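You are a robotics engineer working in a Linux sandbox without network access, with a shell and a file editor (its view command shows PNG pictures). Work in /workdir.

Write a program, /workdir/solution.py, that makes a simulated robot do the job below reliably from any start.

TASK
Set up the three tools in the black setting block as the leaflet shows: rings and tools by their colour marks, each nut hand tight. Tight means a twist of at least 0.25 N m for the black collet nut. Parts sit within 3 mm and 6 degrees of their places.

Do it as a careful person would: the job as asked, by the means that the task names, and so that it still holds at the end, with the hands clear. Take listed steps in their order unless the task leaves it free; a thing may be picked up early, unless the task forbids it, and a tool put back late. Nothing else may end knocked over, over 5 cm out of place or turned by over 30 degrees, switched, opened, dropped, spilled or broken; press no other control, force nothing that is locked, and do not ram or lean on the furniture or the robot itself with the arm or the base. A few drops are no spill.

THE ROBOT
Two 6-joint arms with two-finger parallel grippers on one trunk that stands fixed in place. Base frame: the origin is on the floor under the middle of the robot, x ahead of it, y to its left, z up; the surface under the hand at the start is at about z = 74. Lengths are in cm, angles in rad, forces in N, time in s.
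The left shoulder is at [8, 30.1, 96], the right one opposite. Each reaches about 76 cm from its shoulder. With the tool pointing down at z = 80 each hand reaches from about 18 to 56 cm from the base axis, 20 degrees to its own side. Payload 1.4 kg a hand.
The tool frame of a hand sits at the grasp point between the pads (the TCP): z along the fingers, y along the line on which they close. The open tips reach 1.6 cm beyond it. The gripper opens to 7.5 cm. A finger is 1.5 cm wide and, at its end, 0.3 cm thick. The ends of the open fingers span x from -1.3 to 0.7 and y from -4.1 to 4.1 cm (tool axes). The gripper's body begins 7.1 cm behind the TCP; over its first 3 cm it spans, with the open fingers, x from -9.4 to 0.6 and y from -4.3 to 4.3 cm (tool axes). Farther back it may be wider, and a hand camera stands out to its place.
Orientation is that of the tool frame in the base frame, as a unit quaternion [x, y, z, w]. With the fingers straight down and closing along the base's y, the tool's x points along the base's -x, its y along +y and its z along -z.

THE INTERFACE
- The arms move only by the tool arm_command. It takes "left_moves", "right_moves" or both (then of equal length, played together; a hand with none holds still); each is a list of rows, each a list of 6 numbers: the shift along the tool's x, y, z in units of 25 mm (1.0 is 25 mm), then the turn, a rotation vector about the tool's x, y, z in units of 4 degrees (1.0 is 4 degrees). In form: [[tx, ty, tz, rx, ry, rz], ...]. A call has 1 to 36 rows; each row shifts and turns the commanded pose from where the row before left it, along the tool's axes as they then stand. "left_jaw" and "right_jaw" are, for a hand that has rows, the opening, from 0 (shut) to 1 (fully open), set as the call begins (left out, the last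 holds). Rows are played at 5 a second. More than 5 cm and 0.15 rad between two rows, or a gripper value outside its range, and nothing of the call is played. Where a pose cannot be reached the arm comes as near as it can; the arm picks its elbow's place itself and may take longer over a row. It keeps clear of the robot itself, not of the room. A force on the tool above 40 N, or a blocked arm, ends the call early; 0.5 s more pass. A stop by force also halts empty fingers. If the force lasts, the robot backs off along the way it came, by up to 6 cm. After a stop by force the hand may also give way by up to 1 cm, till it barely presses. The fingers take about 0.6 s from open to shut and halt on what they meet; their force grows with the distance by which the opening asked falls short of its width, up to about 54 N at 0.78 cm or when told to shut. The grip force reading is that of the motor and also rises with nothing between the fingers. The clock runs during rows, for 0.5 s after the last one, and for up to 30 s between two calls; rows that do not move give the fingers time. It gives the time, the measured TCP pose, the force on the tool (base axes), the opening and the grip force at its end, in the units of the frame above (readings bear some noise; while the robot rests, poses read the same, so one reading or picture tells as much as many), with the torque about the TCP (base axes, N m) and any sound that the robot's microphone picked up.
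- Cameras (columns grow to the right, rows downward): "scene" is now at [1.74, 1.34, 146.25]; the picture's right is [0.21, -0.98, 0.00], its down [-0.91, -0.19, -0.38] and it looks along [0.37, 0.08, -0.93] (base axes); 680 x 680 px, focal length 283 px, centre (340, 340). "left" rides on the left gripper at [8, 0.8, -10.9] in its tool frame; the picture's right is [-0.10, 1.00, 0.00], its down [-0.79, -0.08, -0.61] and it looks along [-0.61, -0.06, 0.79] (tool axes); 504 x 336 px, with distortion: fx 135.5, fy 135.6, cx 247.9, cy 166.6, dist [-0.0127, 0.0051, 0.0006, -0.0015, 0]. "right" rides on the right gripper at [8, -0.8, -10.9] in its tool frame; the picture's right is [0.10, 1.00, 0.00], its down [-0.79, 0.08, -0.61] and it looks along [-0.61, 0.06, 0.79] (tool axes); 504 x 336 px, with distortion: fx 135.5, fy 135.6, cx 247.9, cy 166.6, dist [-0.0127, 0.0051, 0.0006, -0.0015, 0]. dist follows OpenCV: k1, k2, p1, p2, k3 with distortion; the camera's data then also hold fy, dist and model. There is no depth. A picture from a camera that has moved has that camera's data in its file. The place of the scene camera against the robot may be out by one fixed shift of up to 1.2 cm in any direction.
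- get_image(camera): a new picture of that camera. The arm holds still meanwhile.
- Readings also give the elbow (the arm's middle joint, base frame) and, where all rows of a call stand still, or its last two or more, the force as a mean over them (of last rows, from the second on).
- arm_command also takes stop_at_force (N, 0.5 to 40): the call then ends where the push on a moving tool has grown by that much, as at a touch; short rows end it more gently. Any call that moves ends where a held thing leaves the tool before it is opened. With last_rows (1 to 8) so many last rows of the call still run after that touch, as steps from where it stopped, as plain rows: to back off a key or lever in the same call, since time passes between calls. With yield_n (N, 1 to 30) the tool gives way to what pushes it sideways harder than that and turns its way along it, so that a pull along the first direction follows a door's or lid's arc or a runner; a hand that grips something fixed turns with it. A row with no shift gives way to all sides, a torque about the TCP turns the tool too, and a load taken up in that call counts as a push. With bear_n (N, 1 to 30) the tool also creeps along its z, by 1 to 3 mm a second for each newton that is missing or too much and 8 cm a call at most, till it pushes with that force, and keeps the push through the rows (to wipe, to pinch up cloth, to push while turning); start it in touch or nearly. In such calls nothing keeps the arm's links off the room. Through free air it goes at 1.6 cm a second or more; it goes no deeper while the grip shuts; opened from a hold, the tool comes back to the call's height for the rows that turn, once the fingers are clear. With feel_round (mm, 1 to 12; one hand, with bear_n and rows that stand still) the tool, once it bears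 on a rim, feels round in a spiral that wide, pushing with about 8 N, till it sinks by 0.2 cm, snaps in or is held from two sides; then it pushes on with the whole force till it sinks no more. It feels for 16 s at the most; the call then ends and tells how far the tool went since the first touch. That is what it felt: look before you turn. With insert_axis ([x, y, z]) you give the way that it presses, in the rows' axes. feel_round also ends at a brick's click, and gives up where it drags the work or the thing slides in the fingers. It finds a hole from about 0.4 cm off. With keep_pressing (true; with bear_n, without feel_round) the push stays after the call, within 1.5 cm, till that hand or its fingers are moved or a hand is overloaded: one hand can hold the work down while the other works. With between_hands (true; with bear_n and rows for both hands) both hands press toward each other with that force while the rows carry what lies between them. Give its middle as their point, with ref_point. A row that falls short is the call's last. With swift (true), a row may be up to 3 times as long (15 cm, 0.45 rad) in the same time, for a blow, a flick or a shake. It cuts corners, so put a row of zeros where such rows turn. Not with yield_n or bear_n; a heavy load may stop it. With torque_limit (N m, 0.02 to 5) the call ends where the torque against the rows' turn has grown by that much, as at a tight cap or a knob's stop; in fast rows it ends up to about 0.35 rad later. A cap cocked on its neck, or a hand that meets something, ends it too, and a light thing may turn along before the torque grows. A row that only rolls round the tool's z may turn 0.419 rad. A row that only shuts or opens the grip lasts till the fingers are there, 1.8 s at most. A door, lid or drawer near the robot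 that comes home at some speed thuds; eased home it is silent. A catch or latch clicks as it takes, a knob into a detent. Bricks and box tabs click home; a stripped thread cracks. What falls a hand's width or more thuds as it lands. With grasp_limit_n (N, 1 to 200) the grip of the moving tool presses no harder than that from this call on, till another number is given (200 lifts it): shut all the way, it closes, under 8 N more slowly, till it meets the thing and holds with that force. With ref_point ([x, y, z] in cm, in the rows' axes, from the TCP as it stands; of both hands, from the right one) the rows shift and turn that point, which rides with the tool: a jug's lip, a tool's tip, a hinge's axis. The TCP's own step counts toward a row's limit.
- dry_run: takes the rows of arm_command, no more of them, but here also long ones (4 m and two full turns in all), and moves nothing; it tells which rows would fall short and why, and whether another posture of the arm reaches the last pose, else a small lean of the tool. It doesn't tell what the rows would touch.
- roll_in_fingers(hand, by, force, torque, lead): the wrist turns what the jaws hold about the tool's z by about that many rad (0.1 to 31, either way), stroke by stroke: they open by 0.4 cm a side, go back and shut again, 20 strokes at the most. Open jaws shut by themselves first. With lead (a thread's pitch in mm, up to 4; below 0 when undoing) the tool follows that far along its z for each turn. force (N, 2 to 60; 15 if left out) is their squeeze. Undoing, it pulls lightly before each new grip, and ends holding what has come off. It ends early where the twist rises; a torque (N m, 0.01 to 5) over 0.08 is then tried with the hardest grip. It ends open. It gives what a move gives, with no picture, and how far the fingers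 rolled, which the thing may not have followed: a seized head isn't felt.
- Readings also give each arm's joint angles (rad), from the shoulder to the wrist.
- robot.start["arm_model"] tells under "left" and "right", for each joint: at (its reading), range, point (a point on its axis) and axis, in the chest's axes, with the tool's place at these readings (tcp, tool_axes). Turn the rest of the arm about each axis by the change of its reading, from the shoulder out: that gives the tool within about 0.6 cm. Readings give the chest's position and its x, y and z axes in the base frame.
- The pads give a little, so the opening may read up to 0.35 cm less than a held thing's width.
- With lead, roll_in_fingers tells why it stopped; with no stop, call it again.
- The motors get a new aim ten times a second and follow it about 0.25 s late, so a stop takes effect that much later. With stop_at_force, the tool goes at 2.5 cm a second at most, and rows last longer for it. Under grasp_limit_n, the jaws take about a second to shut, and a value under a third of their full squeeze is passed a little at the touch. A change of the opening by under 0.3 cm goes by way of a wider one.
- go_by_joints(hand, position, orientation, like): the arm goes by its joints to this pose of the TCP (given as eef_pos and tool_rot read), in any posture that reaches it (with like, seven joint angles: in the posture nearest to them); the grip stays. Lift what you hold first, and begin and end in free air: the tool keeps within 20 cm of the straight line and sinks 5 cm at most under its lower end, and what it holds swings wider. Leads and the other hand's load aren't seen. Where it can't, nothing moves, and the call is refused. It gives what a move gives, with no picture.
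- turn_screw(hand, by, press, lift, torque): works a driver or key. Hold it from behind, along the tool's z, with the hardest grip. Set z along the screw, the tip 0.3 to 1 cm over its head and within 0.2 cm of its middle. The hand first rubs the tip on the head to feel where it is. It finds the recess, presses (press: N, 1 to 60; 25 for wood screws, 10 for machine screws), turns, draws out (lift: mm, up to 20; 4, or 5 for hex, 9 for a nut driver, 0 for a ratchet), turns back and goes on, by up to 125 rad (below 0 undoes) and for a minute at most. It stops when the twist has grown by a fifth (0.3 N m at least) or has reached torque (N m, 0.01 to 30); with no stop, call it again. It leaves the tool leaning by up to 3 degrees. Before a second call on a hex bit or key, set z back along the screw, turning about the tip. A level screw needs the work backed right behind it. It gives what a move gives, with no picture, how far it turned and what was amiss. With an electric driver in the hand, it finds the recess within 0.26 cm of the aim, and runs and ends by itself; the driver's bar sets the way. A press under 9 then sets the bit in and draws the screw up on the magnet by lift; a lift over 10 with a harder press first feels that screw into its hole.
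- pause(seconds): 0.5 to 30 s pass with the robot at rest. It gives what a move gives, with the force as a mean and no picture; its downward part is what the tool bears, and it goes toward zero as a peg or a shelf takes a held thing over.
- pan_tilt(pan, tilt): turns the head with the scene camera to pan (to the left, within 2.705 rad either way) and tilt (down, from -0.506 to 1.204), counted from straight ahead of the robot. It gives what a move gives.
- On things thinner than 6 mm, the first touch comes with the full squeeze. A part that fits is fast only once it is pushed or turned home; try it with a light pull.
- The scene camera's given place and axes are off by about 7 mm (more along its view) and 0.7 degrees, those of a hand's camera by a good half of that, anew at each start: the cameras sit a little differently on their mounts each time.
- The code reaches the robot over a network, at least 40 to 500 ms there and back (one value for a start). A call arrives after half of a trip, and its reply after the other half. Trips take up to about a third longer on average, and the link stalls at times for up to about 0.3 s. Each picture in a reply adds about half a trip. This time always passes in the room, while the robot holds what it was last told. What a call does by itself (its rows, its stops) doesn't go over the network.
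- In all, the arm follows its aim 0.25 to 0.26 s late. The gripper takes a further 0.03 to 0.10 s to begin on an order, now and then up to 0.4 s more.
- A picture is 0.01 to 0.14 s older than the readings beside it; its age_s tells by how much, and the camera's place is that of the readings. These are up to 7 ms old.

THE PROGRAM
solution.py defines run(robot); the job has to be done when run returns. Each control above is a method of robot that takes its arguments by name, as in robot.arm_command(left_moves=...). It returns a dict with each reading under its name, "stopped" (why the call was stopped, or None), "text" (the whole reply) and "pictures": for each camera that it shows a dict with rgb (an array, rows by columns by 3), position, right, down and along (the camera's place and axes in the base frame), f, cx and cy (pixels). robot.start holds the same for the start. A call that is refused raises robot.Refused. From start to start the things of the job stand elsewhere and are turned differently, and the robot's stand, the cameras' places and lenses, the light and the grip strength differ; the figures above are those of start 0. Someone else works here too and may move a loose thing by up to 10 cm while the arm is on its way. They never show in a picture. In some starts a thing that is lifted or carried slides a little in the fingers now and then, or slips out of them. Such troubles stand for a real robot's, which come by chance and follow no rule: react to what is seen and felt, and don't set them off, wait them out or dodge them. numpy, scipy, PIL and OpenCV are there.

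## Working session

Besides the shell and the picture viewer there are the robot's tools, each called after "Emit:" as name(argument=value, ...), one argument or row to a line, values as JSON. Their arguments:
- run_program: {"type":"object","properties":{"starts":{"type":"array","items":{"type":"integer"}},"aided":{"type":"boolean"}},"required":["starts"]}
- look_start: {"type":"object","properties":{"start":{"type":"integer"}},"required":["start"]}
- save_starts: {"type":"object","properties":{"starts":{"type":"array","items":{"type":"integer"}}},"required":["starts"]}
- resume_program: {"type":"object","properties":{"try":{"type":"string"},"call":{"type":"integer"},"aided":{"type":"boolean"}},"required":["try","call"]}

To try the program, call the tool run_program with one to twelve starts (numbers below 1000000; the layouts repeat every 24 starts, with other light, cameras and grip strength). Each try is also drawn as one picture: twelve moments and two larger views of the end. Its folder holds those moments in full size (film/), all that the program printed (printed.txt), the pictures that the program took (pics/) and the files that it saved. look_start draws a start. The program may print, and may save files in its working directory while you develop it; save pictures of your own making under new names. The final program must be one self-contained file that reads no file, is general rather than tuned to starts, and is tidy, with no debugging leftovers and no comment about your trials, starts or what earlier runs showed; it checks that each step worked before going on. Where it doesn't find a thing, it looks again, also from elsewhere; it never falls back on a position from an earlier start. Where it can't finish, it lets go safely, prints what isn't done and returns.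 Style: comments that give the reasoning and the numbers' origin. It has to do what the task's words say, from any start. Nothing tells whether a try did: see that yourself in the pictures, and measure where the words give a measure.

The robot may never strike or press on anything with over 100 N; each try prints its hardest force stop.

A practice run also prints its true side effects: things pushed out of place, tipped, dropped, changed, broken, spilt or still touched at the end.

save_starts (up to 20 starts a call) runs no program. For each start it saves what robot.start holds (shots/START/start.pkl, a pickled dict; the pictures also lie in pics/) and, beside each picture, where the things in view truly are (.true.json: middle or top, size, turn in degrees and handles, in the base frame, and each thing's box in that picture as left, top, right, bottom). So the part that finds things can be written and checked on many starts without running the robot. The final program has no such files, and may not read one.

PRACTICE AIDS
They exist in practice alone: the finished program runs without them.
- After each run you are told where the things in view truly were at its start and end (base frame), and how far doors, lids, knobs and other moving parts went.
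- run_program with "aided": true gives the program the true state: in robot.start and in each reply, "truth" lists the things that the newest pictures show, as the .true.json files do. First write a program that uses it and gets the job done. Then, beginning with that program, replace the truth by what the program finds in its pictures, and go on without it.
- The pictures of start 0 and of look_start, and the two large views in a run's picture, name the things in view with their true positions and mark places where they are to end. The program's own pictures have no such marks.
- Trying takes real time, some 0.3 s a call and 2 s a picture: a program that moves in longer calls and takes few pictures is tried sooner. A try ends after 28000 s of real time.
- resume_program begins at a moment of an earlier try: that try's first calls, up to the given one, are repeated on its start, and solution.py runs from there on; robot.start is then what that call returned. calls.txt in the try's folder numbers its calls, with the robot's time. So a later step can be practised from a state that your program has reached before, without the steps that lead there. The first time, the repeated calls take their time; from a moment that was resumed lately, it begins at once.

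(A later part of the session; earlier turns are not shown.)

```bash
cd /workdir && cat src/dev_log.py src/dev_x.py mk.sh lib.py util.py
```

```text
import pickle as _pk, time as _tm
class Rec:
    """development only: records every call"""
    def __init__(s, robot):
        s._r = robot; s.start = robot.start; s.Refused = robot.Refused; s.n = 0; s.truth = None
        s._f = open('log.pkl', 'wb'); s._put('start', {}, robot.start)
    def _put(s, name, k, r):
        s.truth = r.get('truth') or s.truth
        r = dict(r); r.pop('text', None) if name in ('get_image',) else None
        r['pictures'] = {c: {a: b for a, b in p.items() if a != 'rgb'} for c, p in r.get('pictures', {}).items()}
        _pk.dump((s.n, name, k, r), s._f); s._f.flush()
    def note(s, **k):
        _pk.dump((s.n, 'note', k, {}), s._f); s._f.flush()
    def __getattr__(s, name):
        def f(**k):
            s.n += 1
            r = getattr(s._r, name)(**k); s._put(name, k, r); return r
        return f

# ---- development only
import traceback as _tb, time as _time, resource as _res
np.set_printoptions(precision=2,suppress=True,linewidth=200)
_out=open('out.txt','w'); _print=print
def print(*a): _out.write(' '.join(map(str,a))+'\n'); _out.flush()
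def _snap(o): return np.array([49.5+5*round((o[0]-49.5)/5),3.9+5*round((o[1]-3.9)/5),74.])
_NAMES={'collet chuck':'bare collet chuck','collet nut':'black collet nut',**{c+' ring':c+' marker ring' for c in COLOURS}}
_J=None
def _truth(shape,T):
    off=_snap(_J.bench.origin)-_J.bench.origin; c=apply(T,shape.height/2*EZ)+off
    L=[t for t in (_J.robot.truth or []) if t['name']==_NAMES.get(shape.name,shape.name)]
    if not L: return 'no truth'
    t=min(L,key=lambda t:np.linalg.norm(t['centre']-c))
    return 'true-est %s tilt %s/%.0f'%(t['centre']-c,t['tilt'],np.degrees(np.arccos(np.clip(T[2,2],-1,1))))+(' dyaw %.0f'%((t['yaw']-np.degrees(np.arctan2(T[1,0],T[0,0]))+90)%180-90) if shape is CHUCK else '')
def _say(*a): print('%4d %6.1f'%(_J.robot.n,_J.reply['time']),*a)
def _wrap(owner,name,before=None,after=None):
    f=getattr(owner,name) if owner else globals()[name]
    def g(*a,**k):
        if before: before(*a,**k)
        r=f(*a,**k)
        if after: after(r,*a,**k)
        return r
    setattr(owner,name,g) if owner else globals().__setitem__(name,g)
_in=[]
def _ck(job):
    _pk.dump(dict(arms=job.arms,bench=job.bench,shapes=SHAPES),_Slim(open('ck_%d.pkl'%job.robot.n,'wb')))
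def _state(job): return dict(arms=[dict(vars(a),part=job.bench.parts.index(a.part) if a.part else None) for a in job.arms],origin=job.bench.origin,fixed=job.bench.fixed.astype('f2'),clutter=job.bench.clutter.astype('f2'),parts=[dict(vars(p),shape=p.shape.name) for p in job.bench.parts])
def _ck(job):
    import gzip
    with gzip.open('ck_%d.pkl'%job.robot.n,'wb') as f: _pk.dump(_state(job),f)
def restore(robot,run,n):
    import gzip
    d=_pk.load(gzip.open('/workdir/runs/%s/ck_%d.pkl'%(run,n))); job=Job.__new__(Job); job.robot=robot; job.reply=robot.start
    job.bench=Bench(d['origin']); job.bench.fixed,job.bench.clutter=d['fixed'].astype('f4'),d['clutter'].astype('f4')
    for v in d['parts']:
        p=Part(None,None); vars(p).update(v); p.shape=next(s for s in SHAPES if s.name==v['shape']); job.bench.parts.append(p)
    job.arms=[]
    for v in d['arms']:
        a=Arm.__new__(Arm); vars(a).update(v); a.part=None if v['part'] is None else job.bench.parts[v['part']]; job.arms.append(a)
    globals()['_J']=job; return job
def _init(r,job,robot): globals()['_J']=job
_wrap(Job,'__init__',after=_init)
def _f0(job,m):
    _ck(job); _in[:]=['fetch']; G=m.part.T@m.grasp
    _say('FETCH',m.part.shape.name,m.part.T[:3,3],m.arm.hand,'lean %.0f head %.0f cost %.1f ->'%(np.degrees(np.arccos(-G[2,2])),np.degrees(np.arctan2(-G[0,1],G[1,1])),m.cost),m.place or m.goal[:2,3])
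def _f1(r,job,m):
    _in[:]=[]; _say('  lifted' if r else '  replan','op %.2f'%m.arm.opening,_truth(m.part.shape,m.arm.true()@m.arm.hold) if r else '')
_wrap(Job,'fetch',_f0,_f1)
_wrap(None,'settled',after=lambda r,shape,T,shots,doubt:_in==['fetch'] and _say('  seen score %.2f moved'%r[1],r[0][:3,3]-T[:3,3],_truth(shape,r[0])))
_wrap(None,'in_hand',after=lambda r,shape,T,hold,shot:_say('  inhand score %.2f d'%r[1],difference(T@r[0],T@hold)[3:],'swing %.1f'%np.degrees(difference(r[0],hold)[1]),_truth(shape,T@r[0])))
_wrap(Job,'lower',lambda job,arm,goal,place:(_ck(job),_in.__setitem__(slice(None),['lower',goal])),lambda r,*a:_in.clear())
def _g1(r,job,arm,*goals,**k):
    if _in[:1]==['lower'] and not k.get('free',True):
        T=arm.true()@arm.hold; _say('    down cmd %.2f foot'%((goals[-1]@arm.hold)[2,3]-_in[1][2,3]),T[:3,3]-_in[1][:3,3],'F',np.array(job.reply[arm.hand+'_wrist_force']),_truth(arm.part.shape,T))
    if _in==['fetch'] and len(goals)==2: _say('    at grasp',difference(arm.true(),goals[-1])[3:])
_wrap(Job,'go',after=_g1)
_n=[0]
_wrap(Job,'creep',lambda job,*a:_n.__setitem__(0,job.robot.n),lambda r,job,arm,T,tol:_say('    crept %d'%(job.robot.n-_n[0]),difference(arm.true(),T)[3:]))
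def _p1(r,job,arm,goal,place):
    p=_in.pop(); _say('  PUT',_truth(p.shape,p.T))
_wrap(Job,'let_go',lambda job,arm,goal,place:_in.__setitem__(slice(None),[arm.part]),_p1)
def _pl(r,job,routes,jaw=None,free=True,**k):
    t=job.reply['text']; x=[l for l in t.split('\n') if l and not l.startswith(('time','left_','right_','chest','head','left joints','right joints'))]
    if x: _say('  ##',' | '.join(x))
    if _in==['tighten'] and not free:
        a=list(routes)[0]; _say('    turn Mz %.2f op %.2f head %.0f F'%(job.reply[a.hand+'_ft_torque'][2],a.opening,np.degrees(np.arctan2(-a.true()[0,1],a.true()[1,1]))),np.array(job.reply[a.hand+'_wrist_force']),_truth(NUT,raised(a.true(),-1.9)))
_wrap(Job,'play',after=_pl)
_wrap(Job,'tighten',lambda job,nut:(_ck(job),_in.__setitem__(slice(None),['tighten']),_say('TIGHTEN',nut.place)),lambda r,job,nut:(_in.clear(),_say('  TIGHT after %.0f'%np.degrees(nut.turned),_truth(NUT,nut.T))))
_wrap(None,'best_stroke',after=lambda r,*a:_say('  stroke',r[0].hand,np.degrees(r[1:])))
_wrap(Job,'withdraw',lambda job:(_in.clear(),_ck(job) if job.bench and job.bench.fixed is not None else 0,_say('WITHDRAW',job.reply['text'].split('\n')[-1][:100],[(t['name'],t['centre'],t['tilt']) for t in (job.robot.truth or []) if t['tilt']>8])))
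def _s1(r,job,*a):
    B=job.bench; _say('SURVEY origin',B.origin,'lacking',[s.name for s in SHAPES if B.lacking(s)],'lying',[(p.shape.name,p.T[:3,3]) for p in B.parts if p.T[2,2]<.9],'cpu %.0f mem %d'%(_time.process_time(),_res.getrusage(0).ru_maxrss/1000))
_wrap(Job,'survey',after=_s1)
def _l1(shot,job,arm): job.robot.note(C=shot.C,T=arm.true(),hand=arm.hand,opening=arm.opening,origin=job.bench.origin,hold=arm.hold if arm.part else None,held=arm.part.shape.name if arm.part else None)
_wrap(Job,'look',after=_l1)
_wrap(Job,'locate',after=lambda r,job,shot,prior:(r[2]<.5 or np.linalg.norm(r[0][3:])>.5 and len(job.bench.parts)) and _say('    locate share %.2f'%r[2],r[0][3:],np.degrees(r[0][:3])))
_run=run
def run(robot):
    try: _run(Rec(robot))
    except Exception: print(_tb.format_exc()); raise
    _say('END cpu %.0f mem %d'%(_time.process_time(),_res.getrusage(0).ru_maxrss/1000)); _print('ended')
#!/bin/bash
cd /workdir; cat src/[a-h]_*.py src/dev_log.py src/dev_x.py "$@" > solution.py; python3 -c "import ast;ast.parse(open('solution.py').read())"
from util import *
for _f in sorted(glob.glob('/workdir/src/[b-h]_*.py')): exec(compile(open(_f).read(),_f,'exec'))
def pic(s):
    d=dict(s); d['rgb']=s['bgr'][...,::-1]; return d
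def mkshot(s): return Shot(pic(s))
def view(sh,Z=3): return cv2.resize(gam(np.clip(sh.image[...,::-1]*110,0,255)),None,fx=Z,fy=Z,interpolation=cv2.INTER_CUBIC)
def show(sh,o,C=None,Z=3,col=(255,0,255),im=None):
    if im is None: im=view(sh,Z)
    uv,n,ok=o.drawn(sh,C); t=n[:,::-1]*[-1,1]*.6
    for u,t in zip(uv[ok],t[ok]): draw(im,np.array([u-t,u+t]),Z,col)
    return im
def truth_of(st):
    T={}
    for c in('scene','left','right'):
        d=json.load(open(f'/workdir/shots/{st%24}/pics/000_{c}.true.json'))
        for t in (d if isinstance(d,list) else d['things']): T[(t['name'],tuple(t['centre']))]=t
    return list(T.values())
def snap(o): return np.array([49.5+5*round((o[0]-49.5)/5),3.9+5*round((o[1]-3.9)/5),74.])
def cal(st):
    L=pickle.load(open(f'/workdir/tmp/cal{st}.pkl','rb'))
    for sh in L[1:]: sh.image=sh.image.astype('f4'); sh.materials=None
    return L[0],L[1:]
def sideview(sh,c,R=5,z0=-2.5,z1=13,K=28):
    d=np.r_[np.array(c[:2])-sh.C[:2,3],0]; d/=np.linalg.norm(d); t=np.cross(d,EZ)
    u,z=np.meshgrid(np.arange(-R,R,1/K),np.arange(z1,z0,-1/K)); P=np.r_[c[:2],74]+u[...,None]*t+z[...,None]*EZ
    uv=sh.project(P).astype('f4'); im=gam(np.clip(cv2.remap(sh.image,uv,None,cv2.INTER_CUBIC)[...,::-1]*110,0,255))
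    return np.ascontiguousarray(im),t
def recal(run,upto=10**9):
    """calibrated shots of a logged run (re-fitted offline)"""
    S=shots(run); start=dict(load(run)[0][3]); start['pictures']={s['cam']:pic(s) for s in S[:3]}
    sc=mkshot(S[3]); sc.balance(); origin=snap(find_block(sc)); arms={h:Arm(h,start) for h in HANDS}; out=[]
    for s in S[4:6]:
        a=arms[s['cam']]; a.read(s['last']); sh=mkshot(s); sh.image/=np.median(sh.image)
        a.mount=nudged(a.mount,fit_camera(sh,hand_outline(a.hand,a.opening),a.mount,np.diag([.005]*3+[.45]*3)**2)[0])
    for s in S[6:]:
        if s['cam']=='scene' or s['n']>upto: continue
        a=arms[s['cam']]; q0=a.q; a.read(s['last']); a.way=np.clip(a.way+(a.q-q0)/.002,-1,1)
        sh=mkshot(s); sh.C,prior=a.camera(); hide(sh,[apply(a.true(),P) for P in hand_pieces(a.opening)]); sh.balance()
        x,cov,share=fit_camera(sh,bench_outline(origin,sh.C[:3,3]),sh.C,prior)
        wide=np.linalg.inv(np.linalg.inv(cov)-.96*np.linalg.inv(prior)); a.learn(nudged(sh.C,wide@np.linalg.solve(cov,x)),wide); sh.C=a.camera()[0]
        sh.truth=s['truth']; sh.n=s['n']; sh.T=a.true(); sh.softened={}; out.append(sh)
    return origin,out
NAMES={'bare collet chuck':'collet chuck','black collet nut':'collet nut',**{c+' marker ring':c+' ring' for c in COLOURS}}
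def shape_of(t):
    n=NAMES.get(t['name'],t['name']); return next((s for s in SHAPES if s.name==n),None)
def pose_of(t): return pose(rz(np.radians(t['yaw'])),[t['centre'][0],t['centre'][1],t['foot_top_z'][0]])
def crop(sh,c,R,size=300):
    uv=sh.project(c); k=max(np.linalg.norm(sh.project(c+R*sh.C[:3,i])-uv) for i in (0,1)); Z=size/2/k
    M=np.array([[-Z,0,size/2+Z*uv[0]],[0,-Z,size/2+Z*uv[1]]]) if sh.dist is not None else np.array([[Z,0,size/2-Z*uv[0]],[0,Z,size/2-Z*uv[1]]])
    return gam(np.clip(cv2.warpAffine(sh.image[...,::-1].copy(),M,(size,size),flags=cv2.INTER_CUBIC)*110,0,255)),M
def overlay(sh,o,c,R,size=300,txt=''):
    im,M=crop(sh,c,R,size); uv,n,ok=o.drawn(sh); uv=uv@M[:,:2].T+M[:,2]; n=n@M[:,:2].T/abs(M[0,0])
    for u,nn,m in zip(uv[ok],n[ok],o.inner[ok]): cv2.circle(im,tuple((u*16).astype(int)),20,[(255,255,0),(255,0,255),(0,255,0),(0,128,255),(255,255,255),(255,0,0),(0,0,255)][m],-1,cv2.LINE_AA,4)
    cv2.putText(im,txt,(2,12),0,.45,(0,255,255)); return im
import pickle,json,glob,os,sys
exec(open('/workdir/src/a_kin.py').read())
np.set_printoptions(precision=3,suppress=True,linewidth=170)
def load(run):
    out=[]
    with open(f'/workdir/runs/{run}/log.pkl','rb') as f:
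        while True:
            try: out.append(pickle.load(f))
            except EOFError: break
    return out
def Tof(r,h): return pose(Rotation.from_quat(r[h+'_tool_rot']).as_matrix(),r[h+'_eef_pos'])
def qof(r,h): return np.delete(r[h+'_joint angles'],2)
def img(run,n,c): return cv2.imread(f'/workdir/runs/{run}/pics/{n:03d}_{c}.png')
def shots(run):
    L=load(run); out=[]; last=None; truth=None
    files={c:sorted(glob.glob(f'/workdir/runs/{run}/pics/*_{c}.png'),key=lambda f:int(os.path.basename(f).split('_')[0])) for c in ('left','right','scene')}
    for n,name,k,r in L:
        if 'left_eef_pos' in r: last=r
        if r.get('truth'): truth=r['truth']
        for c,p in r.get('pictures',{}).items():
            d=dict(p,n=n,cam=c,run=run,truth=truth,last=last); d['file']=files[c].pop(0); d['bgr']=cv2.imread(d['file'])
            d['C']=pose(np.array([p['right'],p['down'],p['along']]).T,p['position'])
            if c!='scene': d['T']=Tof(last,c); d['q']=qof(last,c)
            out.append(d)
    return out
def proj(s,P,C=None):
    C=s['C'] if C is None else C
    X=(np.asarray(P,float)-C[:3,3])@C[:3,:3]; z=np.maximum(X[...,2],1e-3); x=X[...,0]/z; y=X[...,1]/z
    if 'dist' in s:
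        k1,k2,p1,p2,_=s['dist']; r2=np.minimum(x*x+y*y,8); g=1+k1*r2+k2*r2*r2
        x,y=x*g+2*p1*x*y+p2*(r2+2*x*x),y*g+p1*(r2+2*y*y)+2*p2*x*y
    return np.stack([s['cx']+s['f']*x,s['cy']+s.get('fy',s['f'])*y],-1)
def circ(c,r,z,n=40):
    a=np.linspace(0,2*np.pi,n); return np.c_[c[0]+r*np.cos(a),c[1]+r*np.sin(a),np.full(n,z)]
def draw(im,uv,S,col=(255,0,255),off=0.5):
    cv2.polylines(im,[np.clip(((uv+off)*S-.5)*16,-1e6,1e6).astype('i4')],False,col,1,cv2.LINE_AA,4)
def mont(ims,cols,name='tmp/a.png'):
    H=max(i.shape[0] for i in ims);W=max(i.shape[1] for i in ims)
    ims=[cv2.copyMakeBorder(i,0,H-i.shape[0],0,W-i.shape[1],0) for i in ims]
    while len(ims)%cols: ims.append(np.zeros_like(ims[0]))
    cv2.imwrite('/workdir/'+name,np.vstack([np.hstack(ims[i:i+cols]) for i in range(0,len(ims),cols)]))
def gam(im,g=.7): return (255*(im/255.)**g).astype('u1')
rz=lambda a:about(2,a)
ry=lambda a:about(1,a)
def wrap(a,period=2*np.pi): return (a+period/2)%period-period/2
```

Emit:
run_program(
  starts=[25,31,32,35],
  aided=true,
)

```text
start 25: the program crashed; ended at 34 s after 20 calls; force stops 0; side effects: none; picture: runs/018_start25/film.png
truly, at the start (base frame, cm): bare collet chuck middle [31.2, 24.5, 78.9], turned -33.0 degrees; red marker ring middle [32.7, 39.5, 74.7], turned 14.0 degrees; spring collet middle [37.2, 4.7, 75.7], turned -105.0 degrees; twist drill middle [53.0, -17.2, 80.2], turned -7.0 degrees; bare collet chuck middle [67.1, 46.1, 78.9], turned -127.0 degrees; yellow marker ring middle [41.4, 27.0, 74.7], turned 166.0 degrees; spring collet middle [38.0, 16.4, 75.7], turned -100.0 degrees; countersink middle [61.7, -14.0, 78.3], turned -157.0 degrees; bare collet chuck middle [51.0, 47.1, 78.9], turned -48.0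 degrees; green marker ring middle [41.0, 54.1, 74.7], turned 175.0 degrees; spring collet middle [29.4, 14.6, 75.7], turned 29.0 degrees; edge finder middle [53.6, -11.8, 80.1], turned -7.0 degrees; black collet nut middle [31.4, 6.3, 75.2], turned 15.0 degrees; black collet nut middle [36.7, -8.7, 75.2], turned 21.0 degrees; black collet nut middle [39.4, -20.1, 75.2], turned 65.0 degrees; brass bush middle [33.9, -39.1, 75.0], turned -90.0 degrees
truly, at the end (base frame, cm): bare collet chuck middle [31.2, 24.5, 78.9], turned -33.0 degrees; red marker ring middle [32.7, 39.5, 74.7], turned 14.0 degrees; spring collet middle [37.2, 4.7, 75.7], turned -105.0 degrees; twist drill middle [53.0, -17.2, 80.2], turned -7.0 degrees; bare collet chuck middle [67.1, 46.1, 78.9], turned -127.0 degrees; yellow marker ring middle [41.4, 27.0, 74.7], turned 166.0 degrees; spring collet middle [38.0, 16.4, 75.7], turned -100.0 degrees; countersink middle [61.7, -14.0, 78.3], turned -157.0 degrees; bare collet chuck middle [51.0, 47.1, 78.9], turned -48.0 degrees; spring collet middle [29.4, 14.6, 75.7], turned 29.0 degrees; edge finder middle [53.6, -11.8, 80.1], turned -7.0 degrees; black collet nut middle [31.4, 6.3, 75.2], turned 15.0 degrees; black collet nut middle [36.7, -8.7, 75.2], turned 21.0 degrees; black collet nut middle [39.4, -20.1, 75.2], turned 65.0 degrees; tool setting leaflet middle [69.0, 14.9, 87.3], turned -88.0 degrees; slot nut middle [47.4, -30.1, 75.0], turned -82.0 degrees
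truly, parts that move: white box inner wall turns from 90 (shut) to 0 (open) degrees: 0 at the start, 0 to 0 on the way, 0 at the end; white box wall top turns from 90 (shut) to 0 (open) degrees: -0 at the start, -0 to -0 on the way, -0 at the end; white box right front ear turns from 90 (shut) to 0 (open) degrees: -0 at the start, -0 to -0 on the way, -0 at the end
  r = _umath_linalg.det(a, signature=signature)
Traceback (most recent call last):
  File "solution.py", line 1640, in run
    try: _run(Rec(robot))
         ~~~~^^^^^^^^^^^^
  File "solution.py", line 1537, in run
    job.work()
    ~~~~~~~~^^
  File "solution.py", line 1515, in work
    self.survey()
    ~~~~~~~~~~~^^
  File "solution.py", line 1581, in g
    r=f(*a,**k)
  File "solution.py", line 1323, in survey
    self.swing(np.add(left, shift), np.add(right, shift))
    ~~~~~~~~~~^^^^^^^^^^^^^^^^^^^^^^^^^^^^^^^^^^^^^^^^^^^
  File "solution.py", line 1259, in swing
    self.play({arm: paced(arm, [arm.wanted, arm.joints(hand_pose(arm.hand, *T))]) for arm, T in zip(self.arms, poses)}, OPEN)
                    ~~~~~^^^^^^^^^^^^^^^^^^^^^^^^^^^^^^^^^^^^^^^^^^^^^^^^^^^^^^^^
  File "solution.py", line 1137, in paced
    turn = np.linalg.norm(rotvec(T[1:, :3, :3] @ T[:-1, :3, :3].swapaxes(1, 2)), axis=1).max()
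                          ~~~~~~^^^^^^^^^^^^^^^^^^^^^^^^^^^^^^^^^^^^^^^^^^^^^^^
  File "solution.py", line 30, in rotvec
    return Rotation.from_matrix(R).as_rotvec()
           ~~~~~~~~~~~~~~~~~~~~^^^
  File "scipy/spatial/transform/_rotation.pyx", line 1159, in scipy.spatial.transform._rotation.Rotation.from_matrix
numpy.linalg.LinAlgError: SVD did not converge

start 31: the program crashed; ended at 178 s after 95 calls; force stops 0; side effects: none; picture: runs/018_start31/film.png
truly, at the start (base frame, cm): bare collet chuck middle [56.2, 30.4, 78.9], turned -19.0 degrees; red marker ring middle [40.2, 25.2, 74.7], turned 62.0 degrees; spring collet middle [47.4, 5.6, 75.7], turned 158.0 degrees; twist drill middle [66.8, -32.5, 80.2], turned -22.0 degrees; bare collet chuck middle [69.8, 31.2, 78.9], turned 155.0 degrees; yellow marker ring middle [51.8, 17.7, 74.7], turned -19.0 degrees; spring collet middle [56.3, -38.9, 75.7], turned -148.0 degrees; countersink middle [48.1, -29.2, 78.3], turned -152.0 degrees; bare collet chuck middle [74.6, 42.4, 78.9], turned 179.0 degrees; green marker ring middle [43.5, 41.4, 74.7], turned -60.0 degrees; spring collet middle [47.7, -7.3, 75.7], turned 178.0 degrees; edge finder middle [68.8, -27.4, 80.1], turned -22.0 degrees; black collet nut middle [40.1, 7.6, 75.2], turned -170.0 degrees; black collet nut middle [41.7, -6.2, 75.2], turned -160.0 degrees; black collet nut middle [44.9, -22.5, 75.2], turned 49.0 degrees; aluminium gripper finger middle [43.9, 50.9, 77.1], turned -90.0 degrees
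truly, at the end (base frame, cm): bare collet chuck middle [59.4, 13.9, 79.9], turned -92.0 degrees; red marker ring middle [40.2, 25.2, 74.7], turned 62.0 degrees; spring collet middle [47.4, 5.6, 75.7], turned 158.0 degrees; twist drill middle [66.8, -32.5, 80.2], turned -22.0 degrees; bare collet chuck middle [42.5, 16.0, 78.9], turned 126.0 degrees; yellow marker ring middle [51.8, 17.7, 74.7], turned -19.0 degrees; spring collet middle [56.3, -38.9, 75.7], turned -148.0 degrees; countersink middle [48.1, -29.2, 78.3], turned -152.0 degrees; bare collet chuck middle [74.6, 42.4, 78.9], turned 179.0 degrees; green marker ring middle [43.5, 41.4, 74.7], turned -60.0 degrees; spring collet middle [47.7, -7.3, 75.7], turned 178.0 degrees; edge finder middle [68.8, -27.4, 80.1], turned -22.0 degrees; black collet nut middle [40.1, 7.6, 75.2], turned -170.0 degrees; black collet nut middle [41.7, -6.2, 75.2], turned -160.0 degrees; black collet nut middle [44.9, -22.5, 75.2], turned 49.0 degrees; square flange middle [47.9, -45.1, 74.8], turned -95.0 degrees
20, in work
    self.do(step)
    ~~~~~~~^^^^^^
  File "solution.py", line 1510, in do
    self.put(move.arm, move.goal, move.place)
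    ~~~~~~~~^^^^^^^^^^^^^^^^^^^^^^^^^^^^^^^^^
  File "solution.py", line 1429, in put
    self.lower(arm, goal, place)
    ~~~~~~~~~~^^^^^^^^^^^^^^^^^^
  File "solution.py", line 1581, in g
    r=f(*a,**k)
  File "solution.py", line 1417, in lower
    raise Trouble("the %s doesn't go home" % shape.name)
<run_path>.Trouble: the collet chuck doesn't go home

During handling of the above exception, another exception occurred:

Traceback (most recent call last):
  File "solution.py", line 1640, in run
    try: _run(Rec(robot))
         ~~~~^^^^^^^^^^^^
  File "solution.py", line 1537, in run
    job.work()
    ~~~~~~~~^^
  File "solution.py", line 1528, in work
    self.survey(troubles)
    ~~~~~~~~~~~^^^^^^^^^^
  File "solution.py", line 1581, in g
    r=f(*a,**k)
  File "solution.py", line 1323, in survey
    self.swing(np.add(left, shift), np.add(right, shift))
    ~~~~~~~~~~^^^^^^^^^^^^^^^^^^^^^^^^^^^^^^^^^^^^^^^^^^^
  File "solution.py", line 1259, in swing
    self.play({arm: paced(arm, [arm.wanted, arm.joints(hand_pose(arm.hand, *T))]) for arm, T in zip(self.arms, poses)}, OPEN)
                    ~~~~~^^^^^^^^^^^^^^^^^^^^^^^^^^^^^^^^^^^^^^^^^^^^^^^^^^^^^^^^
  File "solution.py", line 1137, in paced
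    turn = np.linalg.norm(rotvec(T[1:, :3, :3] @ T[:-1, :3, :3].swapaxes(1, 2)), axis=1).max()
                          ~~~~~~^^^^^^^^^^^^^^^^^^^^^^^^^^^^^^^^^^^^^^^^^^^^^^^
  File "solution.py", line 30, in rotvec
    return Rotation.from_matrix(R).as_rotvec()
           ~~~~~~~~~~~~~~~~~~~~^^^
  File "scipy/spatial/transform/_rotation.pyx", line 1159, in scipy.spatial.transform._rotation.Rotation.from_matrix
numpy.linalg.LinAlgError: SVD did not converge

start 32: the program crashed; ended at 67 s after 38 calls; force stops 0; side effects: none; picture: runs/018_start32/film.png
truly, at the start (base frame, cm): bare collet chuck middle [66.2, 23.0, 78.9], turned 58.0 degrees; red marker ring middle [49.5, 8.6, 74.7], turned -23.0 degrees; spring collet middle [50.9, -36.8, 75.7], turned -6.0 degrees; twist drill middle [57.4, -44.3, 80.2], turned -8.0 degrees; bare collet chuck middle [34.8, -13.0, 78.9], turned -15.0 degrees; yellow marker ring middle [37.5, -0.5, 74.7], turned 2.0 degrees; spring collet middle [40.4, -39.7, 75.7], turned 19.0 degrees; countersink middle [48.8, -53.6, 78.3], turned -171.0 degrees; bare collet chuck middle [57.5, 33.1, 78.9], turned -170.0 degrees; green marker ring middle [40.4, 19.5, 74.7], turned -92.0 degrees; spring collet middle [51.7, -44.2, 75.7], turned -169.0 degrees; edge finder middle [58.2, -38.8, 80.1], turned -8.0 degrees; black collet nut middle [42.1, -25.4, 75.2], turned -16.0 degrees; black collet nut middle [34.0, -21.8, 75.2], turned 28.0 degrees; black collet nut middle [31.4, -44.5, 75.2], turned -155.0 degrees; square flange middle [37.9, -60.1, 74.8], turned -95.0 degrees
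truly, at the end (base frame, cm): bare collet chuck middle [66.2, 23.0, 78.9], turned 58.0 degrees; red marker ring middle [49.5, 8.6, 74.7], turned -23.0 degrees; spring collet middle [50.9, -36.8, 75.7], turned -6.0 degrees; twist drill middle [57.4, -44.3, 80.2], turned -8.0 degrees; bare collet chuck middle [39.6, -8.4, 78.9], turned -15.0 degrees; yellow marker ring middle [37.5, -0.5, 74.7], turned 2.0 degrees; spring collet middle [40.4, -39.7, 75.7], turned 19.0 degrees; countersink middle [48.8, -53.6, 78.3], turned -171.0 degrees; bare collet chuck middle [57.5, 33.1, 78.9], turned -170.0 degrees; green marker ring middle [40.4, 19.5, 74.7], turned -92.0 degrees; spring collet middle [51.7, -44.2, 75.7], turned -169.0 degrees; edge finder middle [58.2, -38.8, 80.1], turned -8.0 degrees; black collet nut middle [42.1, -25.4, 75.2], turned -16.0 degrees; black collet nut middle [34.0, -21.8, 75.2], turned 28.0 degrees; black collet nut middle [31.4, -44.5, 75.2], turned -155.0 degrees; collet stand middle [45.9, -39.1, 74.8], turned -90.0 degrees
e encountered in det
  r = _umath_linalg.det(a, signature=signature)
Traceback (most recent call last):
  File "solution.py", line 1520, in work
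    self.do(step)
    ~~~~~~~^^^^^^
  File "solution.py", line 1509, in do
    if self.fetch(move):
       ~~~~~~~~~~^^^^^^
  File "solution.py", line 1581, in g
    r=f(*a,**k)
  File "solution.py", line 1345, in fetch
    raise Trouble("the %s isn't where it was seen" % shape.name)
<run_path>.Trouble: the collet chuck isn't where it was seen

During handling of the above exception, another exception occurred:

Traceback (most recent call last):
  File "solution.py", line 1640, in run
    try: _run(Rec(robot))
         ~~~~^^^^^^^^^^^^
  File "solution.py", line 1537, in run
    job.work()
    ~~~~~~~~^^
  File "solution.py", line 1528, in work
    self.survey(troubles)
    ~~~~~~~~~~~^^^^^^^^^^
  File "solution.py", line 1581, in g
    r=f(*a,**k)
  File "solution.py", line 1323, in survey
    self.swing(np.add(left, shift), np.add(right, shift))
    ~~~~~~~~~~^^^^^^^^^^^^^^^^^^^^^^^^^^^^^^^^^^^^^^^^^^^
  File "solution.py", line 1259, in swing
    self.play({arm: paced(arm, [arm.wanted, arm.joints(hand_pose(arm.hand, *T))]) for arm, T in zip(self.arms, poses)}, OPEN)
                    ~~~~~^^^^^^^^^^^^^^^^^^^^^^^^^^^^^^^^^^^^^^^^^^^^^^^^^^^^^^^^
  File "solution.py", line 1137, in paced
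    turn = np.linalg.norm(rotvec(T[1:, :3, :3] @ T[:-1, :3, :3].swapaxes(1, 2)), axis=1).max()
                          ~~~~~~^^^^^^^^^^^^^^^^^^^^^^^^^^^^^^^^^^^^^^^^^^^^^^^
  File "solution.py", line 30, in rotvec
    return Rotation.from_matrix(R).as_rotvec()
           ~~~~~~~~~~~~~~~~~~~~^^^
  File "scipy/spatial/transform/_rotation.pyx", line 1159, in scipy.spatial.transform._rotation.Rotation.from_matrix
numpy.linalg.LinAlgError: SVD did not converge

start 35: the program ran to its end; ended at 1121 s after 420 calls; force stops 0; side effects: none; picture: runs/018_start35/film.png
truly, at the start (base frame, cm): bare collet chuck middle [57.7, 7.2, 78.9], turned -102.0 degrees; red marker ring middle [34.2, 14.9, 74.7], turned 77.0 degrees; spring collet middle [57.7, -50.1, 75.7], turned -122.0 degrees; twist drill middle [56.7, -29.9, 80.2], turned -11.0 degrees; bare collet chuck middle [44.0, 25.1, 78.9], turned 50.0 degrees; yellow marker ring middle [47.3, 13.8, 74.7], turned -158.0 degrees; spring collet middle [27.8, -18.9, 75.7], turned -54.0 degrees; countersink middle [40.3, -12.4, 78.3], turned -16.0 degrees; bare collet chuck middle [62.7, 20.9, 78.9], turned 42.0 degrees; green marker ring middle [32.2, 26.7, 74.7], turned 9.0 degrees; spring collet middle [39.0, -27.0, 75.7], turned 91.0 degrees; edge finder middle [57.8, -24.5, 80.1], turned -11.0 degrees; black collet nut middle [38.8, -18.8, 75.2], turned -152.0 degrees; black collet nut middle [33.8, -26.6, 75.2], turned 91.0 degrees; black collet nut middle [33.1, -43.6, 75.2], turned -103.0 degrees; square flange middle [37.9, -55.1, 74.8], turned -95.0 degrees
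truly, at the end (base frame, cm): bare collet chuck middle [49.4, -16.1, 79.9], turned -90.0 degrees; red marker ring middle [49.4, 4.0, 81.5], turned 78.0 degrees; twist drill middle [49.5, 3.9, 88.1], turned 19.0 degrees; bare collet chuck middle [49.4, 3.9, 79.9], turned 89.0 degrees; yellow marker ring middle [49.4, -6.1, 81.5], turned -120.0 degrees; countersink middle [49.4, -6.0, 86.7], turned -16.0 degrees; bare collet chuck middle [49.4, -6.1, 79.9], turned 90.0 degrees; green marker ring middle [49.4, -16.1, 81.5], turned -43.0 degrees; edge finder middle [49.4, -16.1, 88.0], turned -2.0 degrees; black collet nut middle [49.4, 3.9, 85.1], turned 164.0 degrees; black collet nut middle [49.4, -16.1, 85.1], turned 78.0 degrees; black collet nut middle [49.4, -6.1, 85.1], turned -77.0 degrees; spacer middle [42.9, -64.1, 74.8], turned -90.0 degrees; toothed steel jaw middle [33.9, 59.0, 76.2], turned -90.0 degrees; brass bush middle [33.9, -64.1, 75.0], turned -90.0 degrees; square flange middle [37.9, -55.1, 74.8], turned -95.0 degrees
ended
```

```bash
cd /workdir && cut -c1-190 runs/018_start35/out.txt | grep -v "turn Mz" | head -230
```

```text
  23   31.8 SURVEY origin [47.6 -5.8 74. ] lacking [] lying [] cpu 10 mem 368
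  23   31.8 FETCH collet chuck [42.07 25.29 74.  ] left lean 18 head -41 cost 0.1 -> red
  26   49.4   seen score 0.68 moved [-0.07  0.1   0.  ] true-est [0.1  0.01 0.01] tilt 0/0 dyaw -0
  27   52.2     at grasp [-0.    0.04 -0.02]
  29   56.8   lifted op 3.96 true-est [-0.08  0.03 -0.25] tilt 0/0 dyaw 0
  31   60.5   inhand score 1.28 d [ 0.12  0.   -0.11] swing -0.2 true-est [-0.01  0.1   0.02] tilt 1/0 dyaw -0
  33   64.6     crept 1 [ 0.04 -0.05  0.06]
  34   66.1     down cmd 2.30 foot [0.09 0.04 2.39] F [-3.6  2.1 -6.2] true-est [-0.08  0.05  0.02] tilt 1/0 dyaw 0
  35   67.8     down cmd 0.70 foot [ 0.08 -0.01  0.78] F [-0.2 -0.6 -5.1] true-est [-0.08  0.11 -0.07] tilt 1/0 dyaw -1
  36   69.3     down cmd -0.10 foot [0.05 0.01 0.23] F [-0.2  0.4 -5.7] true-est [-0.14  0.09 -0.02] tilt 1/0 dyaw -1
  39   73.6   PUT true-est [-0.1  -0.    0.01] tilt 0/0 dyaw -1
  39   73.6 FETCH collet chuck [55.78  7.46 74.  ] right lean 42 head 29 cost 0.2 -> green
  42   88.0   seen score 0.32 moved [-0.07  0.05  0.  ] true-est [ 0.09 -0.01  0.01] tilt 0/0 dyaw 7
  43   91.0     at grasp [-0.07  0.15 -0.18]
  45   96.2   lifted op 3.92 true-est [-0.11  0.17 -0.43] tilt 2/1 dyaw 7
  47  100.3   inhand score 0.80 d [ 0.14  0.11 -0.15] swing -1.3 true-est [0.06 0.02 0.02] tilt 2/0 dyaw 6
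  52  110.3     crept 4 [-0.05 -0.07 -0.09]
  53  111.8     down cmd 2.30 foot [0.07 0.   2.76] F [-3.4 -1.8 -6.4] true-est [ 0.06 -0.01  0.05] tilt 1/0 dyaw 6
  58  121.4     crept 4 [-0.02 -0.09 -0.07]
  59  122.8     down cmd 2.30 foot [0.09 0.11 2.44] F [ 0.2 -0.4 -5.8] true-est [ 0.12 -0.11  0.07] tilt 1/0 dyaw 6
  60  124.5     down cmd 0.70 foot [-0.05  0.06  0.74] F [-1.1 -0.2 -5.3] true-est [ 0.04 -0.07  0.07] tilt 2/0 dyaw 6
  61  126.0     down cmd -0.10 foot [-0.2   0.04  0.4 ] F [-3.3 -1.2  1.2] true-est [0.06 0.06 0.21] tilt 2/0 dyaw 6
  62  127.8     down cmd 0.80 foot [-0.09 -0.06  0.6 ] F [ 3.7  0.9 -7.5] true-est [0.07 0.06 0.01] tilt 2/0 dyaw 7
  63  129.3     down cmd -0.10 foot [-0.14 -0.04  0.01] F [ 0.5 -0.6 -5.7] true-est [0.12 0.05 0.1 ] tilt 1/0 dyaw 7
  66  133.7   PUT true-est [-0.1   0.    0.01] tilt 0/0 dyaw 2
  66  133.7 FETCH collet chuck [60.77 21.12 74.  ] left lean 30 head -49 cost 0.2 -> yellow
  69  145.0   seen score 0.56 moved [0.21 0.04 0.  ] true-est [-0.18  0.03  0.01] tilt 0/0 dyaw 1
  70  147.6     at grasp [-0.09  0.04  0.08]
  72  152.1   lifted op 3.96 true-est [-0.34 -0.   -0.29] tilt 0/1 dyaw 1
  74  157.2   inhand score 1.14 d [ 0.03 -0.   -0.09] swing -0.4 true-est [-0.05  0.05  0.1 ] tilt 1/0 dyaw 1
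  79  167.6     crept 4 [-0.14  0.13 -0.15]
  80  169.1     down cmd 2.30 foot [0.   0.07 2.26] F [ 1.4 -1.8 -6.1] true-est [-0.11 -0.05  0.05] tilt 1/0 dyaw 1
  81  170.8     down cmd 0.70 foot [ 0.17 -0.01  1.05] F [ 1.8 -1.6 -5.9] true-est [-0.16  0.01 -0.04] tilt 1/0 dyaw 1
  82  172.3     down cmd -0.10 foot [ 0.17 -0.01  0.04] F [-1.3 -0.3 -3. ] true-est [-0.27 -0.   -0.03] tilt 1/0 dyaw 1
  85  176.7   PUT true-est [-0.1   0.    0.01] tilt 0/0 dyaw 1
  85  176.7 FETCH red ring [32.33 15.18 74.  ] left lean 25 head -30 cost 0.1 -> red
  87  181.8   seen score 0.92 moved [-0.14  0.08  0.  ] true-est [ 0.1  -0.05  0.  ] tilt 0/0
  88  183.7     at grasp [-0.17  0.05 -0.14]
  90  187.9   lifted op 5.24 true-est [ 0.04 -0.05  0.02] tilt 1/1
  92  191.8   inhand score 1.84 d [ 0.17 -0.09 -0.29] swing -0.9 true-est [-0.21  0.16  0.36] tilt 0/1
  97  201.6     crept 4 [-0.11  0.06 -0.04]
  98  203.0     down cmd 3.30 foot [ 0.07 -0.    3.51] F [ 0.1 -0.1  0.1] true-est [-0.27  0.1   0.29] tilt 1/0
  99  204.7     down cmd 1.60 foot [ 0.12 -0.03  1.91] F [-0.6  0.   0.3] true-est [-0.32  0.14  0.29] tilt 1/0
 100  206.4     down cmd -0.10 foot [ 0.08  0.01 -0.03] F [ 0.9 -0.8  1. ] true-est [-0.28  0.1   0.33] tilt 1/0
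 103  210.8   PUT true-est [-0.1  0.1  0. ] tilt 0/0
 103  210.8 FETCH green ring [30.42 26.96 74.  ] right lean 36 head 60 cost 0.1 -> green
 107  228.1   seen score 0.90 moved [-0.2 -0.   0. ] true-est [0.08 0.04 0.  ] tilt 0/0
 108  230.2     at grasp [-0.15 -0.01  0.03]
 110  234.4   lifted op 5.19 true-est [-0.11  0.06 -0.22] tilt 1/1
 112  240.1   inhand score 1.64 d [-0.01 -0.   -0.06] swing 0.7 true-est [ 0.08 -0.07  0.04] tilt 0/0
 114  243.9     crept 1 [ 0.03 -0.   -0.05]
 115  245.4     down cmd 3.30 foot [-0.11 -0.05  3.13] F [-0.1 -0.1  1.2] true-est [0.1  0.05 0.07] tilt 1/0
 116  247.0     down cmd 1.60 foot [-0.1   0.03  1.63] F [ 0.  -0.2  0.9] true-est [ 0.09 -0.04  0.07] tilt 0/0
 117  248.7     down cmd -0.10 foot [-0.18 -0.   -0.13] F [ 0.  -2.4  1.7] true-est [ 0.17 -0.    0.13] tilt 0/1
 120  253.1   PUT true-est [0. 0. 0.] tilt 0/0
 120  253.1 FETCH yellow ring [45.44 14.02 74.  ] left lean 25 head -80 cost 0.2 -> yellow
 123  265.1   seen score 0.72 moved [-0. -0.  0.] true-est [-0.03  0.08  0.  ] tilt 0/0
 124  267.1     at grasp [ 0.17 -0.02  0.15]
 126  271.2   lifted op 5.17 true-est [-0.12  0.05 -0.02] tilt 0/0
 128  275.5   inhand score 1.63 d [-0.01  0.01 -0.09] swing -0.4 true-est [-0.06  0.07  0.2 ] tilt 1/1
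 132  283.2     crept 3 [-0.02  0.02 -0.08]
 133  284.7     down cmd 3.30 foot [-0.07  0.02  3.18] F [ 4.  -4.1  0.4] true-est [-0.03  0.09  0.32] tilt 1/0
 134  286.3     down cmd 1.60 foot [ 0.03 -0.05  1.76] F [ 1.3 -0.9  0.2] true-est [-0.03  0.05  0.24] tilt 1/0
 135  288.0     down cmd -0.10 foot [-0.02 -0.14  0.24] F [-0.1 -0.1  1.9] true-est [-0.07  0.04  0.16] tilt 1/0
 138  292.4   PUT true-est [-0.1  0.   0. ] tilt 0/0
 138  292.4 FETCH spring collet [ 25.86 -18.63  74.  ] left lean 18 head -70 cost 0.0 -> red
 140  297.2   seen score 0.66 moved [ 0.1  -0.04  0.  ] true-est [-0.06  0.07  0.  ] tilt 0/0
 141  299.3     at grasp [-0.11  0.16 -0.29]
 142  301.4     crept 1 [-0.02  0.14 -0.12]
 144  306.1   lifted op 2.35 true-est [-0.19 -0.02  0.  ] tilt 0/0
 146  310.8   inhand score 1.37 d [-0.4   0.22  0.32] swing -3.2 true-est [ 0.44 -0.19 -0.33] tilt 0/4
 151  320.8     crept 4 [ 0.13 -0.1   0.1 ]
 152  322.5     down cmd 1.70 foot [ 0.12 -0.18  2.73] F [ 4.6 -2.1  3.1] true-est [ 0.31 -0.15 -0.33] tilt 2/1
 156  329.9     crept 3 [ 0.02 -0.03 -0.11]
 157  331.4     down cmd 1.70 foot [ 0.18 -0.22  2.71] F [ 4.6 -2.   3.9] true-est [ 0.34 -0.1  -0.31] tilt 2/1
 161  338.9     crept 3 [-0.05 -0.04  0.07]
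 162  340.3     down cmd 1.70 foot [-0.29 -0.    1.67] F [ 1.3 -0.8  0.3] true-est [ 0.28 -0.1  -0.37] tilt 3/0
 163  342.0     down cmd 0.50 foot [-0.49  0.18  0.52] F [-0.4  0.5  1.8] true-est [ 0.37 -0.17 -0.32] tilt 4/1
 166  346.4   PUT true-est [-0.2  0.1 -0. ] tilt 0/0
 166  346.4 FETCH spring collet [ 37.14 -26.69  74.  ] right lean 18 head -0 cost 0.0 -> yellow
 169  359.3   seen score 0.69 moved [-0.03 -0.    0.  ] true-est [-0.01 -0.01  0.  ] tilt 0/0
 170  361.4     at grasp [-0.18  0.13 -0.09]
 172  366.1   lifted op 2.35 true-est [ 0.04  0.   -0.02] tilt 0/0
 174  370.2   inhand score 1.24 d [-0.04 -0.02  0.12] swing -2.8 true-est [ 0.18  0.06 -0.06] tilt 1/3
 176  373.8     crept 1 [ 0.01 -0.01 -0.06]
 177  375.2     down cmd 1.70 foot [-0.11 -0.1   1.68] F [-1.5 -1.   0.3] true-est [ 0.2   0.09 -0.08] tilt 4/1
 178  376.9     down cmd 0.50 foot [-0.27 -0.2   0.38] F [1.  0.8 0.7] true-est [0.25 0.09 0.02] tilt 4/1
 181  381.4   PUT true-est [-0.1 -0.1 -0. ] tilt 0/0
 181  381.4 FETCH spring collet [ 55.83 -49.86  74.  ] right lean 25 head -20 cost 0.0 -> green
 183  387.1   seen score 0.73 moved [-0.14  0.07  0.  ] true-est [ 0.11 -0.01  0.  ] tilt 0/0
 184  389.0     at grasp [ 0.05 -0.13  0.16]
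 186  393.9   lifted op 2.35 true-est [ 0.08 -0.06 -0.08] tilt 0/0
 188  399.1   inhand score 1.27 d [ 0.04  0.01 -0.02] swing -0.7 true-est [ 0.06 -0.05  0.08] tilt 0/1
 193  409.1     crept 4 [-0.01 -0.04  0.09]
 194  410.5     down cmd 1.70 foot [-0.05 -0.05  1.7 ] F [ 0.  -0.5  0.8] true-est [ 0.15 -0.05  0.1 ] tilt 1/0
 195  412.0     down cmd 0.50 foot [-0.01 -0.04  0.57] F [-0.2 -0.4  0.7] true-est [ 0.01 -0.06  0.03] tilt 1/0
 198  416.4   PUT true-est [-0.1  0.  -0. ] tilt 0/0
 198  416.4 FETCH collet nut [ 31.19 -43.34  74.  ] right lean 18 head -30 cost 0.0 -> yellow
 200  421.4   seen score 0.70 moved [-0.03  0.01  0.  ] true-est [0.04 0.03 0.05] tilt 0/0
 201  423.4     at grasp [-0.04 -0.08 -0.02]
 203  427.5   lifted op 4.09 true-est [ 0.05 -0.01 -0.  ] tilt 0/0
 205  433.1   inhand score 1.90 d [ 0.33  0.12 -0.22] swing -0.3 true-est [-0.29 -0.16  0.27] tilt 0/1
 210  443.2     crept 4 [0.06 0.03 0.16]
 211  444.9     down cmd 0.35 foot [-0.08  0.11  0.29] F [ 1.4 -0.1 -0.7] true-est [-0.22 -0.11  0.31] tilt 0/0
 212  446.2     down cmd -0.10 foot [-0.07  0.04 -0.08] F [-1.   0.1  0.2] true-est [-0.23 -0.04  0.38] tilt 0/0
 215  450.7   PUT true-est [-0.5  0.  -0.1] tilt 4/0
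 215  450.7 TIGHTEN yellow
 215  450.7   stroke right [ 18. 120. -60.]
 244  594.2   TIGHT after 1538 true-est [-0.1  0.  -0. ] tilt 0/0
 244  594.2 FETCH collet nut [ 31.9  -26.26  74.  ] right lean 18 head -0 cost 0.0 -> green
 246  598.5   seen score 0.81 moved [-0.02 -0.01  0.  ] true-est [ 0.02 -0.03  0.05] tilt 0/0
 247  600.4     at grasp [ 0.1  -0.14  0.01]
 249  604.5   lifted op 4.07 true-est [-0.07 -0.09 -0.11] tilt 1/1
 251  608.5   inhand score 1.61 d [-0.02 -0.   -0.05] swing 1.2 true-est [-0.02 -0.05  0.09] tilt 1/1
 256  618.8     crept 4 [ 0.07 -0.08  0.09]
 257  620.3     down cmd 0.35 foot [-0.04  0.02  0.41] F [ 0.  -0.6  0.7] true-est [-0.06 -0.02  0.09] tilt 1/0
 258  621.6     down cmd -0.10 foot [0.05 0.05 0.1 ] F [ 0.8 -0.2  0.5] true-est [-0.04 -0.05  0.1 ] tilt 1/0
 261  626.2   PUT true-est [-0.1  0.  -0.2] tilt 0/0
 261  626.2 TIGHTEN green
 261  626.2   stroke right [ 10. 110. -70.]
 290  767.2   TIGHT after 1540 true-est [-0.1  0.  -0. ] tilt 0/0
 290  767.2 FETCH collet nut [ 36.96 -18.49  74.  ] right lean 33 head 50 cost 0.2 -> red
 292  771.6   seen score 0.70 moved [-0.04  0.04  0.  ] true-est [-0.02 -0.04  0.05] tilt 0/0
 293  773.5     at grasp [ 0.01  0.02 -0.06]
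 295  777.7   lifted op 4.07 true-est [ 0.05 -0.13 -0.08] tilt 0/0
 297  782.2   inhand score 1.68 d [ 0.43  0.26 -0.81] swing -2.3 true-est [-0.42 -0.3   0.39] tilt 1/3
 302  792.2     crept 4 [-0.05  0.07  0.19]
 303  793.9     down cmd 0.35 foot [ 0.03 -0.03  0.38] F [ 0.6 -0.6  0.5] true-est [-0.43 -0.27  0.42] tilt 2/0
 304  795.2     down cmd -0.10 foot [ 0.    0.04 -0.09] F [ 0.3 -0.1  0.3] true-est [-0.4  -0.23  0.39] tilt 2/0
 307  799.6   PUT true-est [-0.3 -0.2 -0.1] tilt 4/0
 307  799.6 TIGHTEN red
 307  799.6   stroke left [  18.   60. -120.]
 337  946.2   TIGHT after 1542 true-est [-0.1 -0.  -0. ] tilt 0/0
 337  946.2 FETCH countersink [ 38.43 -12.1   74.09] right lean 25 head 20 cost 0.0 -> yellow
 340  958.8   seen score 0.39 moved [-0.33 -0.18  0.35] true-est [ 0.3   0.18 -0.39] tilt 0/0
 341  960.9     at grasp [-0.06 -0.08 -0.08]
 343  965.9   lifted op 2.42 true-est [ 0.28  0.12 -0.54] tilt 1/0
 345  969.4   inhand score 1.67 d [ 0.13  0.05 -0.58] swing 3.0 true-est [-0.11 -0.02  0.21] tilt 1/3
 348  975.1     crept 2 [ 0.02 -0.01  0.08]
 349  976.5     down cmd 3.20 foot [-0.14 -0.06  3.02] F [ 0.2 -0.6  0.8] true-est [-0.08 -0.06  0.13] tilt 2/0
 350  977.8     down cmd 2.70 foot [-0.1   0.01  2.57] F [ 0.2  0.  -0.1] true-est [-0.12 -0.13  0.08] tilt 2/0
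 351  979.9     down cmd -0.10 foot [-0.07  0.05  0.12] F [0.8 0.6 1.2] true-est [-0.05 -0.06  0.23] tilt 2/0
 354  984.5   PUT true-est [0.   0.1  0.05] tilt 0/0
 354  984.5 FETCH twist drill [ 54.83 -29.55  74.35] right lean 33 head -0 cost 0.1 -> red
 356  988.3   seen score 0.64 moved [ 0.37 -0.03 -0.32] true-est [-0.4  -0.03  0.47] tilt 0/0
 357  990.8     at grasp [ 0.1  -0.02 -0.1 ]
 359  995.9   lifted op 1.10 true-est [-0.34  0.03  0.52] tilt 1/0
 361 1000.6   inhand score 1.73 d [-0.28 -0.15  0.49] swing -0.7 true-est [-0.02 -0.04  0.07] tilt 1/1
 363 1004.6     crept 1 [-0.01  0.   -0.04]
 364 1006.0     down cmd 3.20 foot [-0.    0.1   3.59] F [4.9 2.9 0.1] true-est [-0.    0.01  0.11] tilt 1/0
 365 1007.4     down cmd 2.70 foot [0.02 0.1  3.07] F [3.7 3.  0.2] true-est [-0.02  0.    0.03] tilt 1/0
 366 1009.4     down cmd -0.10 foot [-0.01  0.14 -0.15] F [0.5 0.6 1.9] true-est [-0.01 -0.05  0.15] tilt 1/0
 369 1015.2   PUT true-est [ 0. -0. -0.] tilt 0/0
 369 1015.2 FETCH edge finder [ 55.86 -24.12  74.47] right lean 18 head -0 cost 0.0 -> green
 371 1019.8   seen score 0.56 moved [-0.03 -0.09 -0.02] true-est [0.07 0.01 0.05] tilt 0/0
 372 1022.4     at grasp [ 0.21 -0.17 -0.05]
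 373 1024.4     crept 1 [-0.01 -0.12 -0.1 ]
 375 1030.0   lifted op 1.69 true-est [ 0.08 -0.08 -0.01] tilt 1/0
 377 1032.9   inhand score 1.60 d [0.04 0.01 0.05] swing -0.0 true-est [-0.01 -0.01  0.02] tilt 1/0
 379 1036.7     crept 1 [ 0.01 -0.01  0.1 ]
 380 1038.2     down cmd 3.20 foot [-0.01  0.09  3.22] F [ 0.8 -1.   0.6] true-est [ 0.11 -0.1   0.08] tilt 1/0
 381 1039.5     down cmd 2.70 foot [-0.1   0.08  2.7 ] F [-1.6  0.2 -0.5] true-est [-0.03 -0.08  0.  ] tilt 1/0
 382 1041.5     down cmd -0.10 foot [-0.11  0.1  -0.01] F [ 0.8 -0.3  2.3] true-est [ 0.07 -0.1   0.01] tilt 1/0
 385 1046.5   PUT true-est [-0.1  0.1  0. ] tilt 0/0
 385 1046.5 TIGHTEN red
 385 1046.5   stroke left [  42.   50. -120.]
 396 1071.0   TIGHT after 1547 true-est [-0.1 -0.  -0. ] tilt 0/0
 396 1071.0 TIGHTEN green
 396 1071.0   stroke right [ 42. 110. -70.]
 407 1095.3   TIGHT after 1545 true-est [-0.1  0.  -0. ] tilt 0/0
 407 1095.3 TIGHTEN yellow
 407 1095.3   stroke right [ 42.  70. -60.]
 417 1112.0   TIGHT after 1543 true-est [-0.1  0.  -0. ] tilt 0/0
All three tools are set up.
 417 1112.0 WITHDRAW head pan, tilt: [-0.002, 1.0] []
 420 1121.3 END cpu 21 mem 368
```

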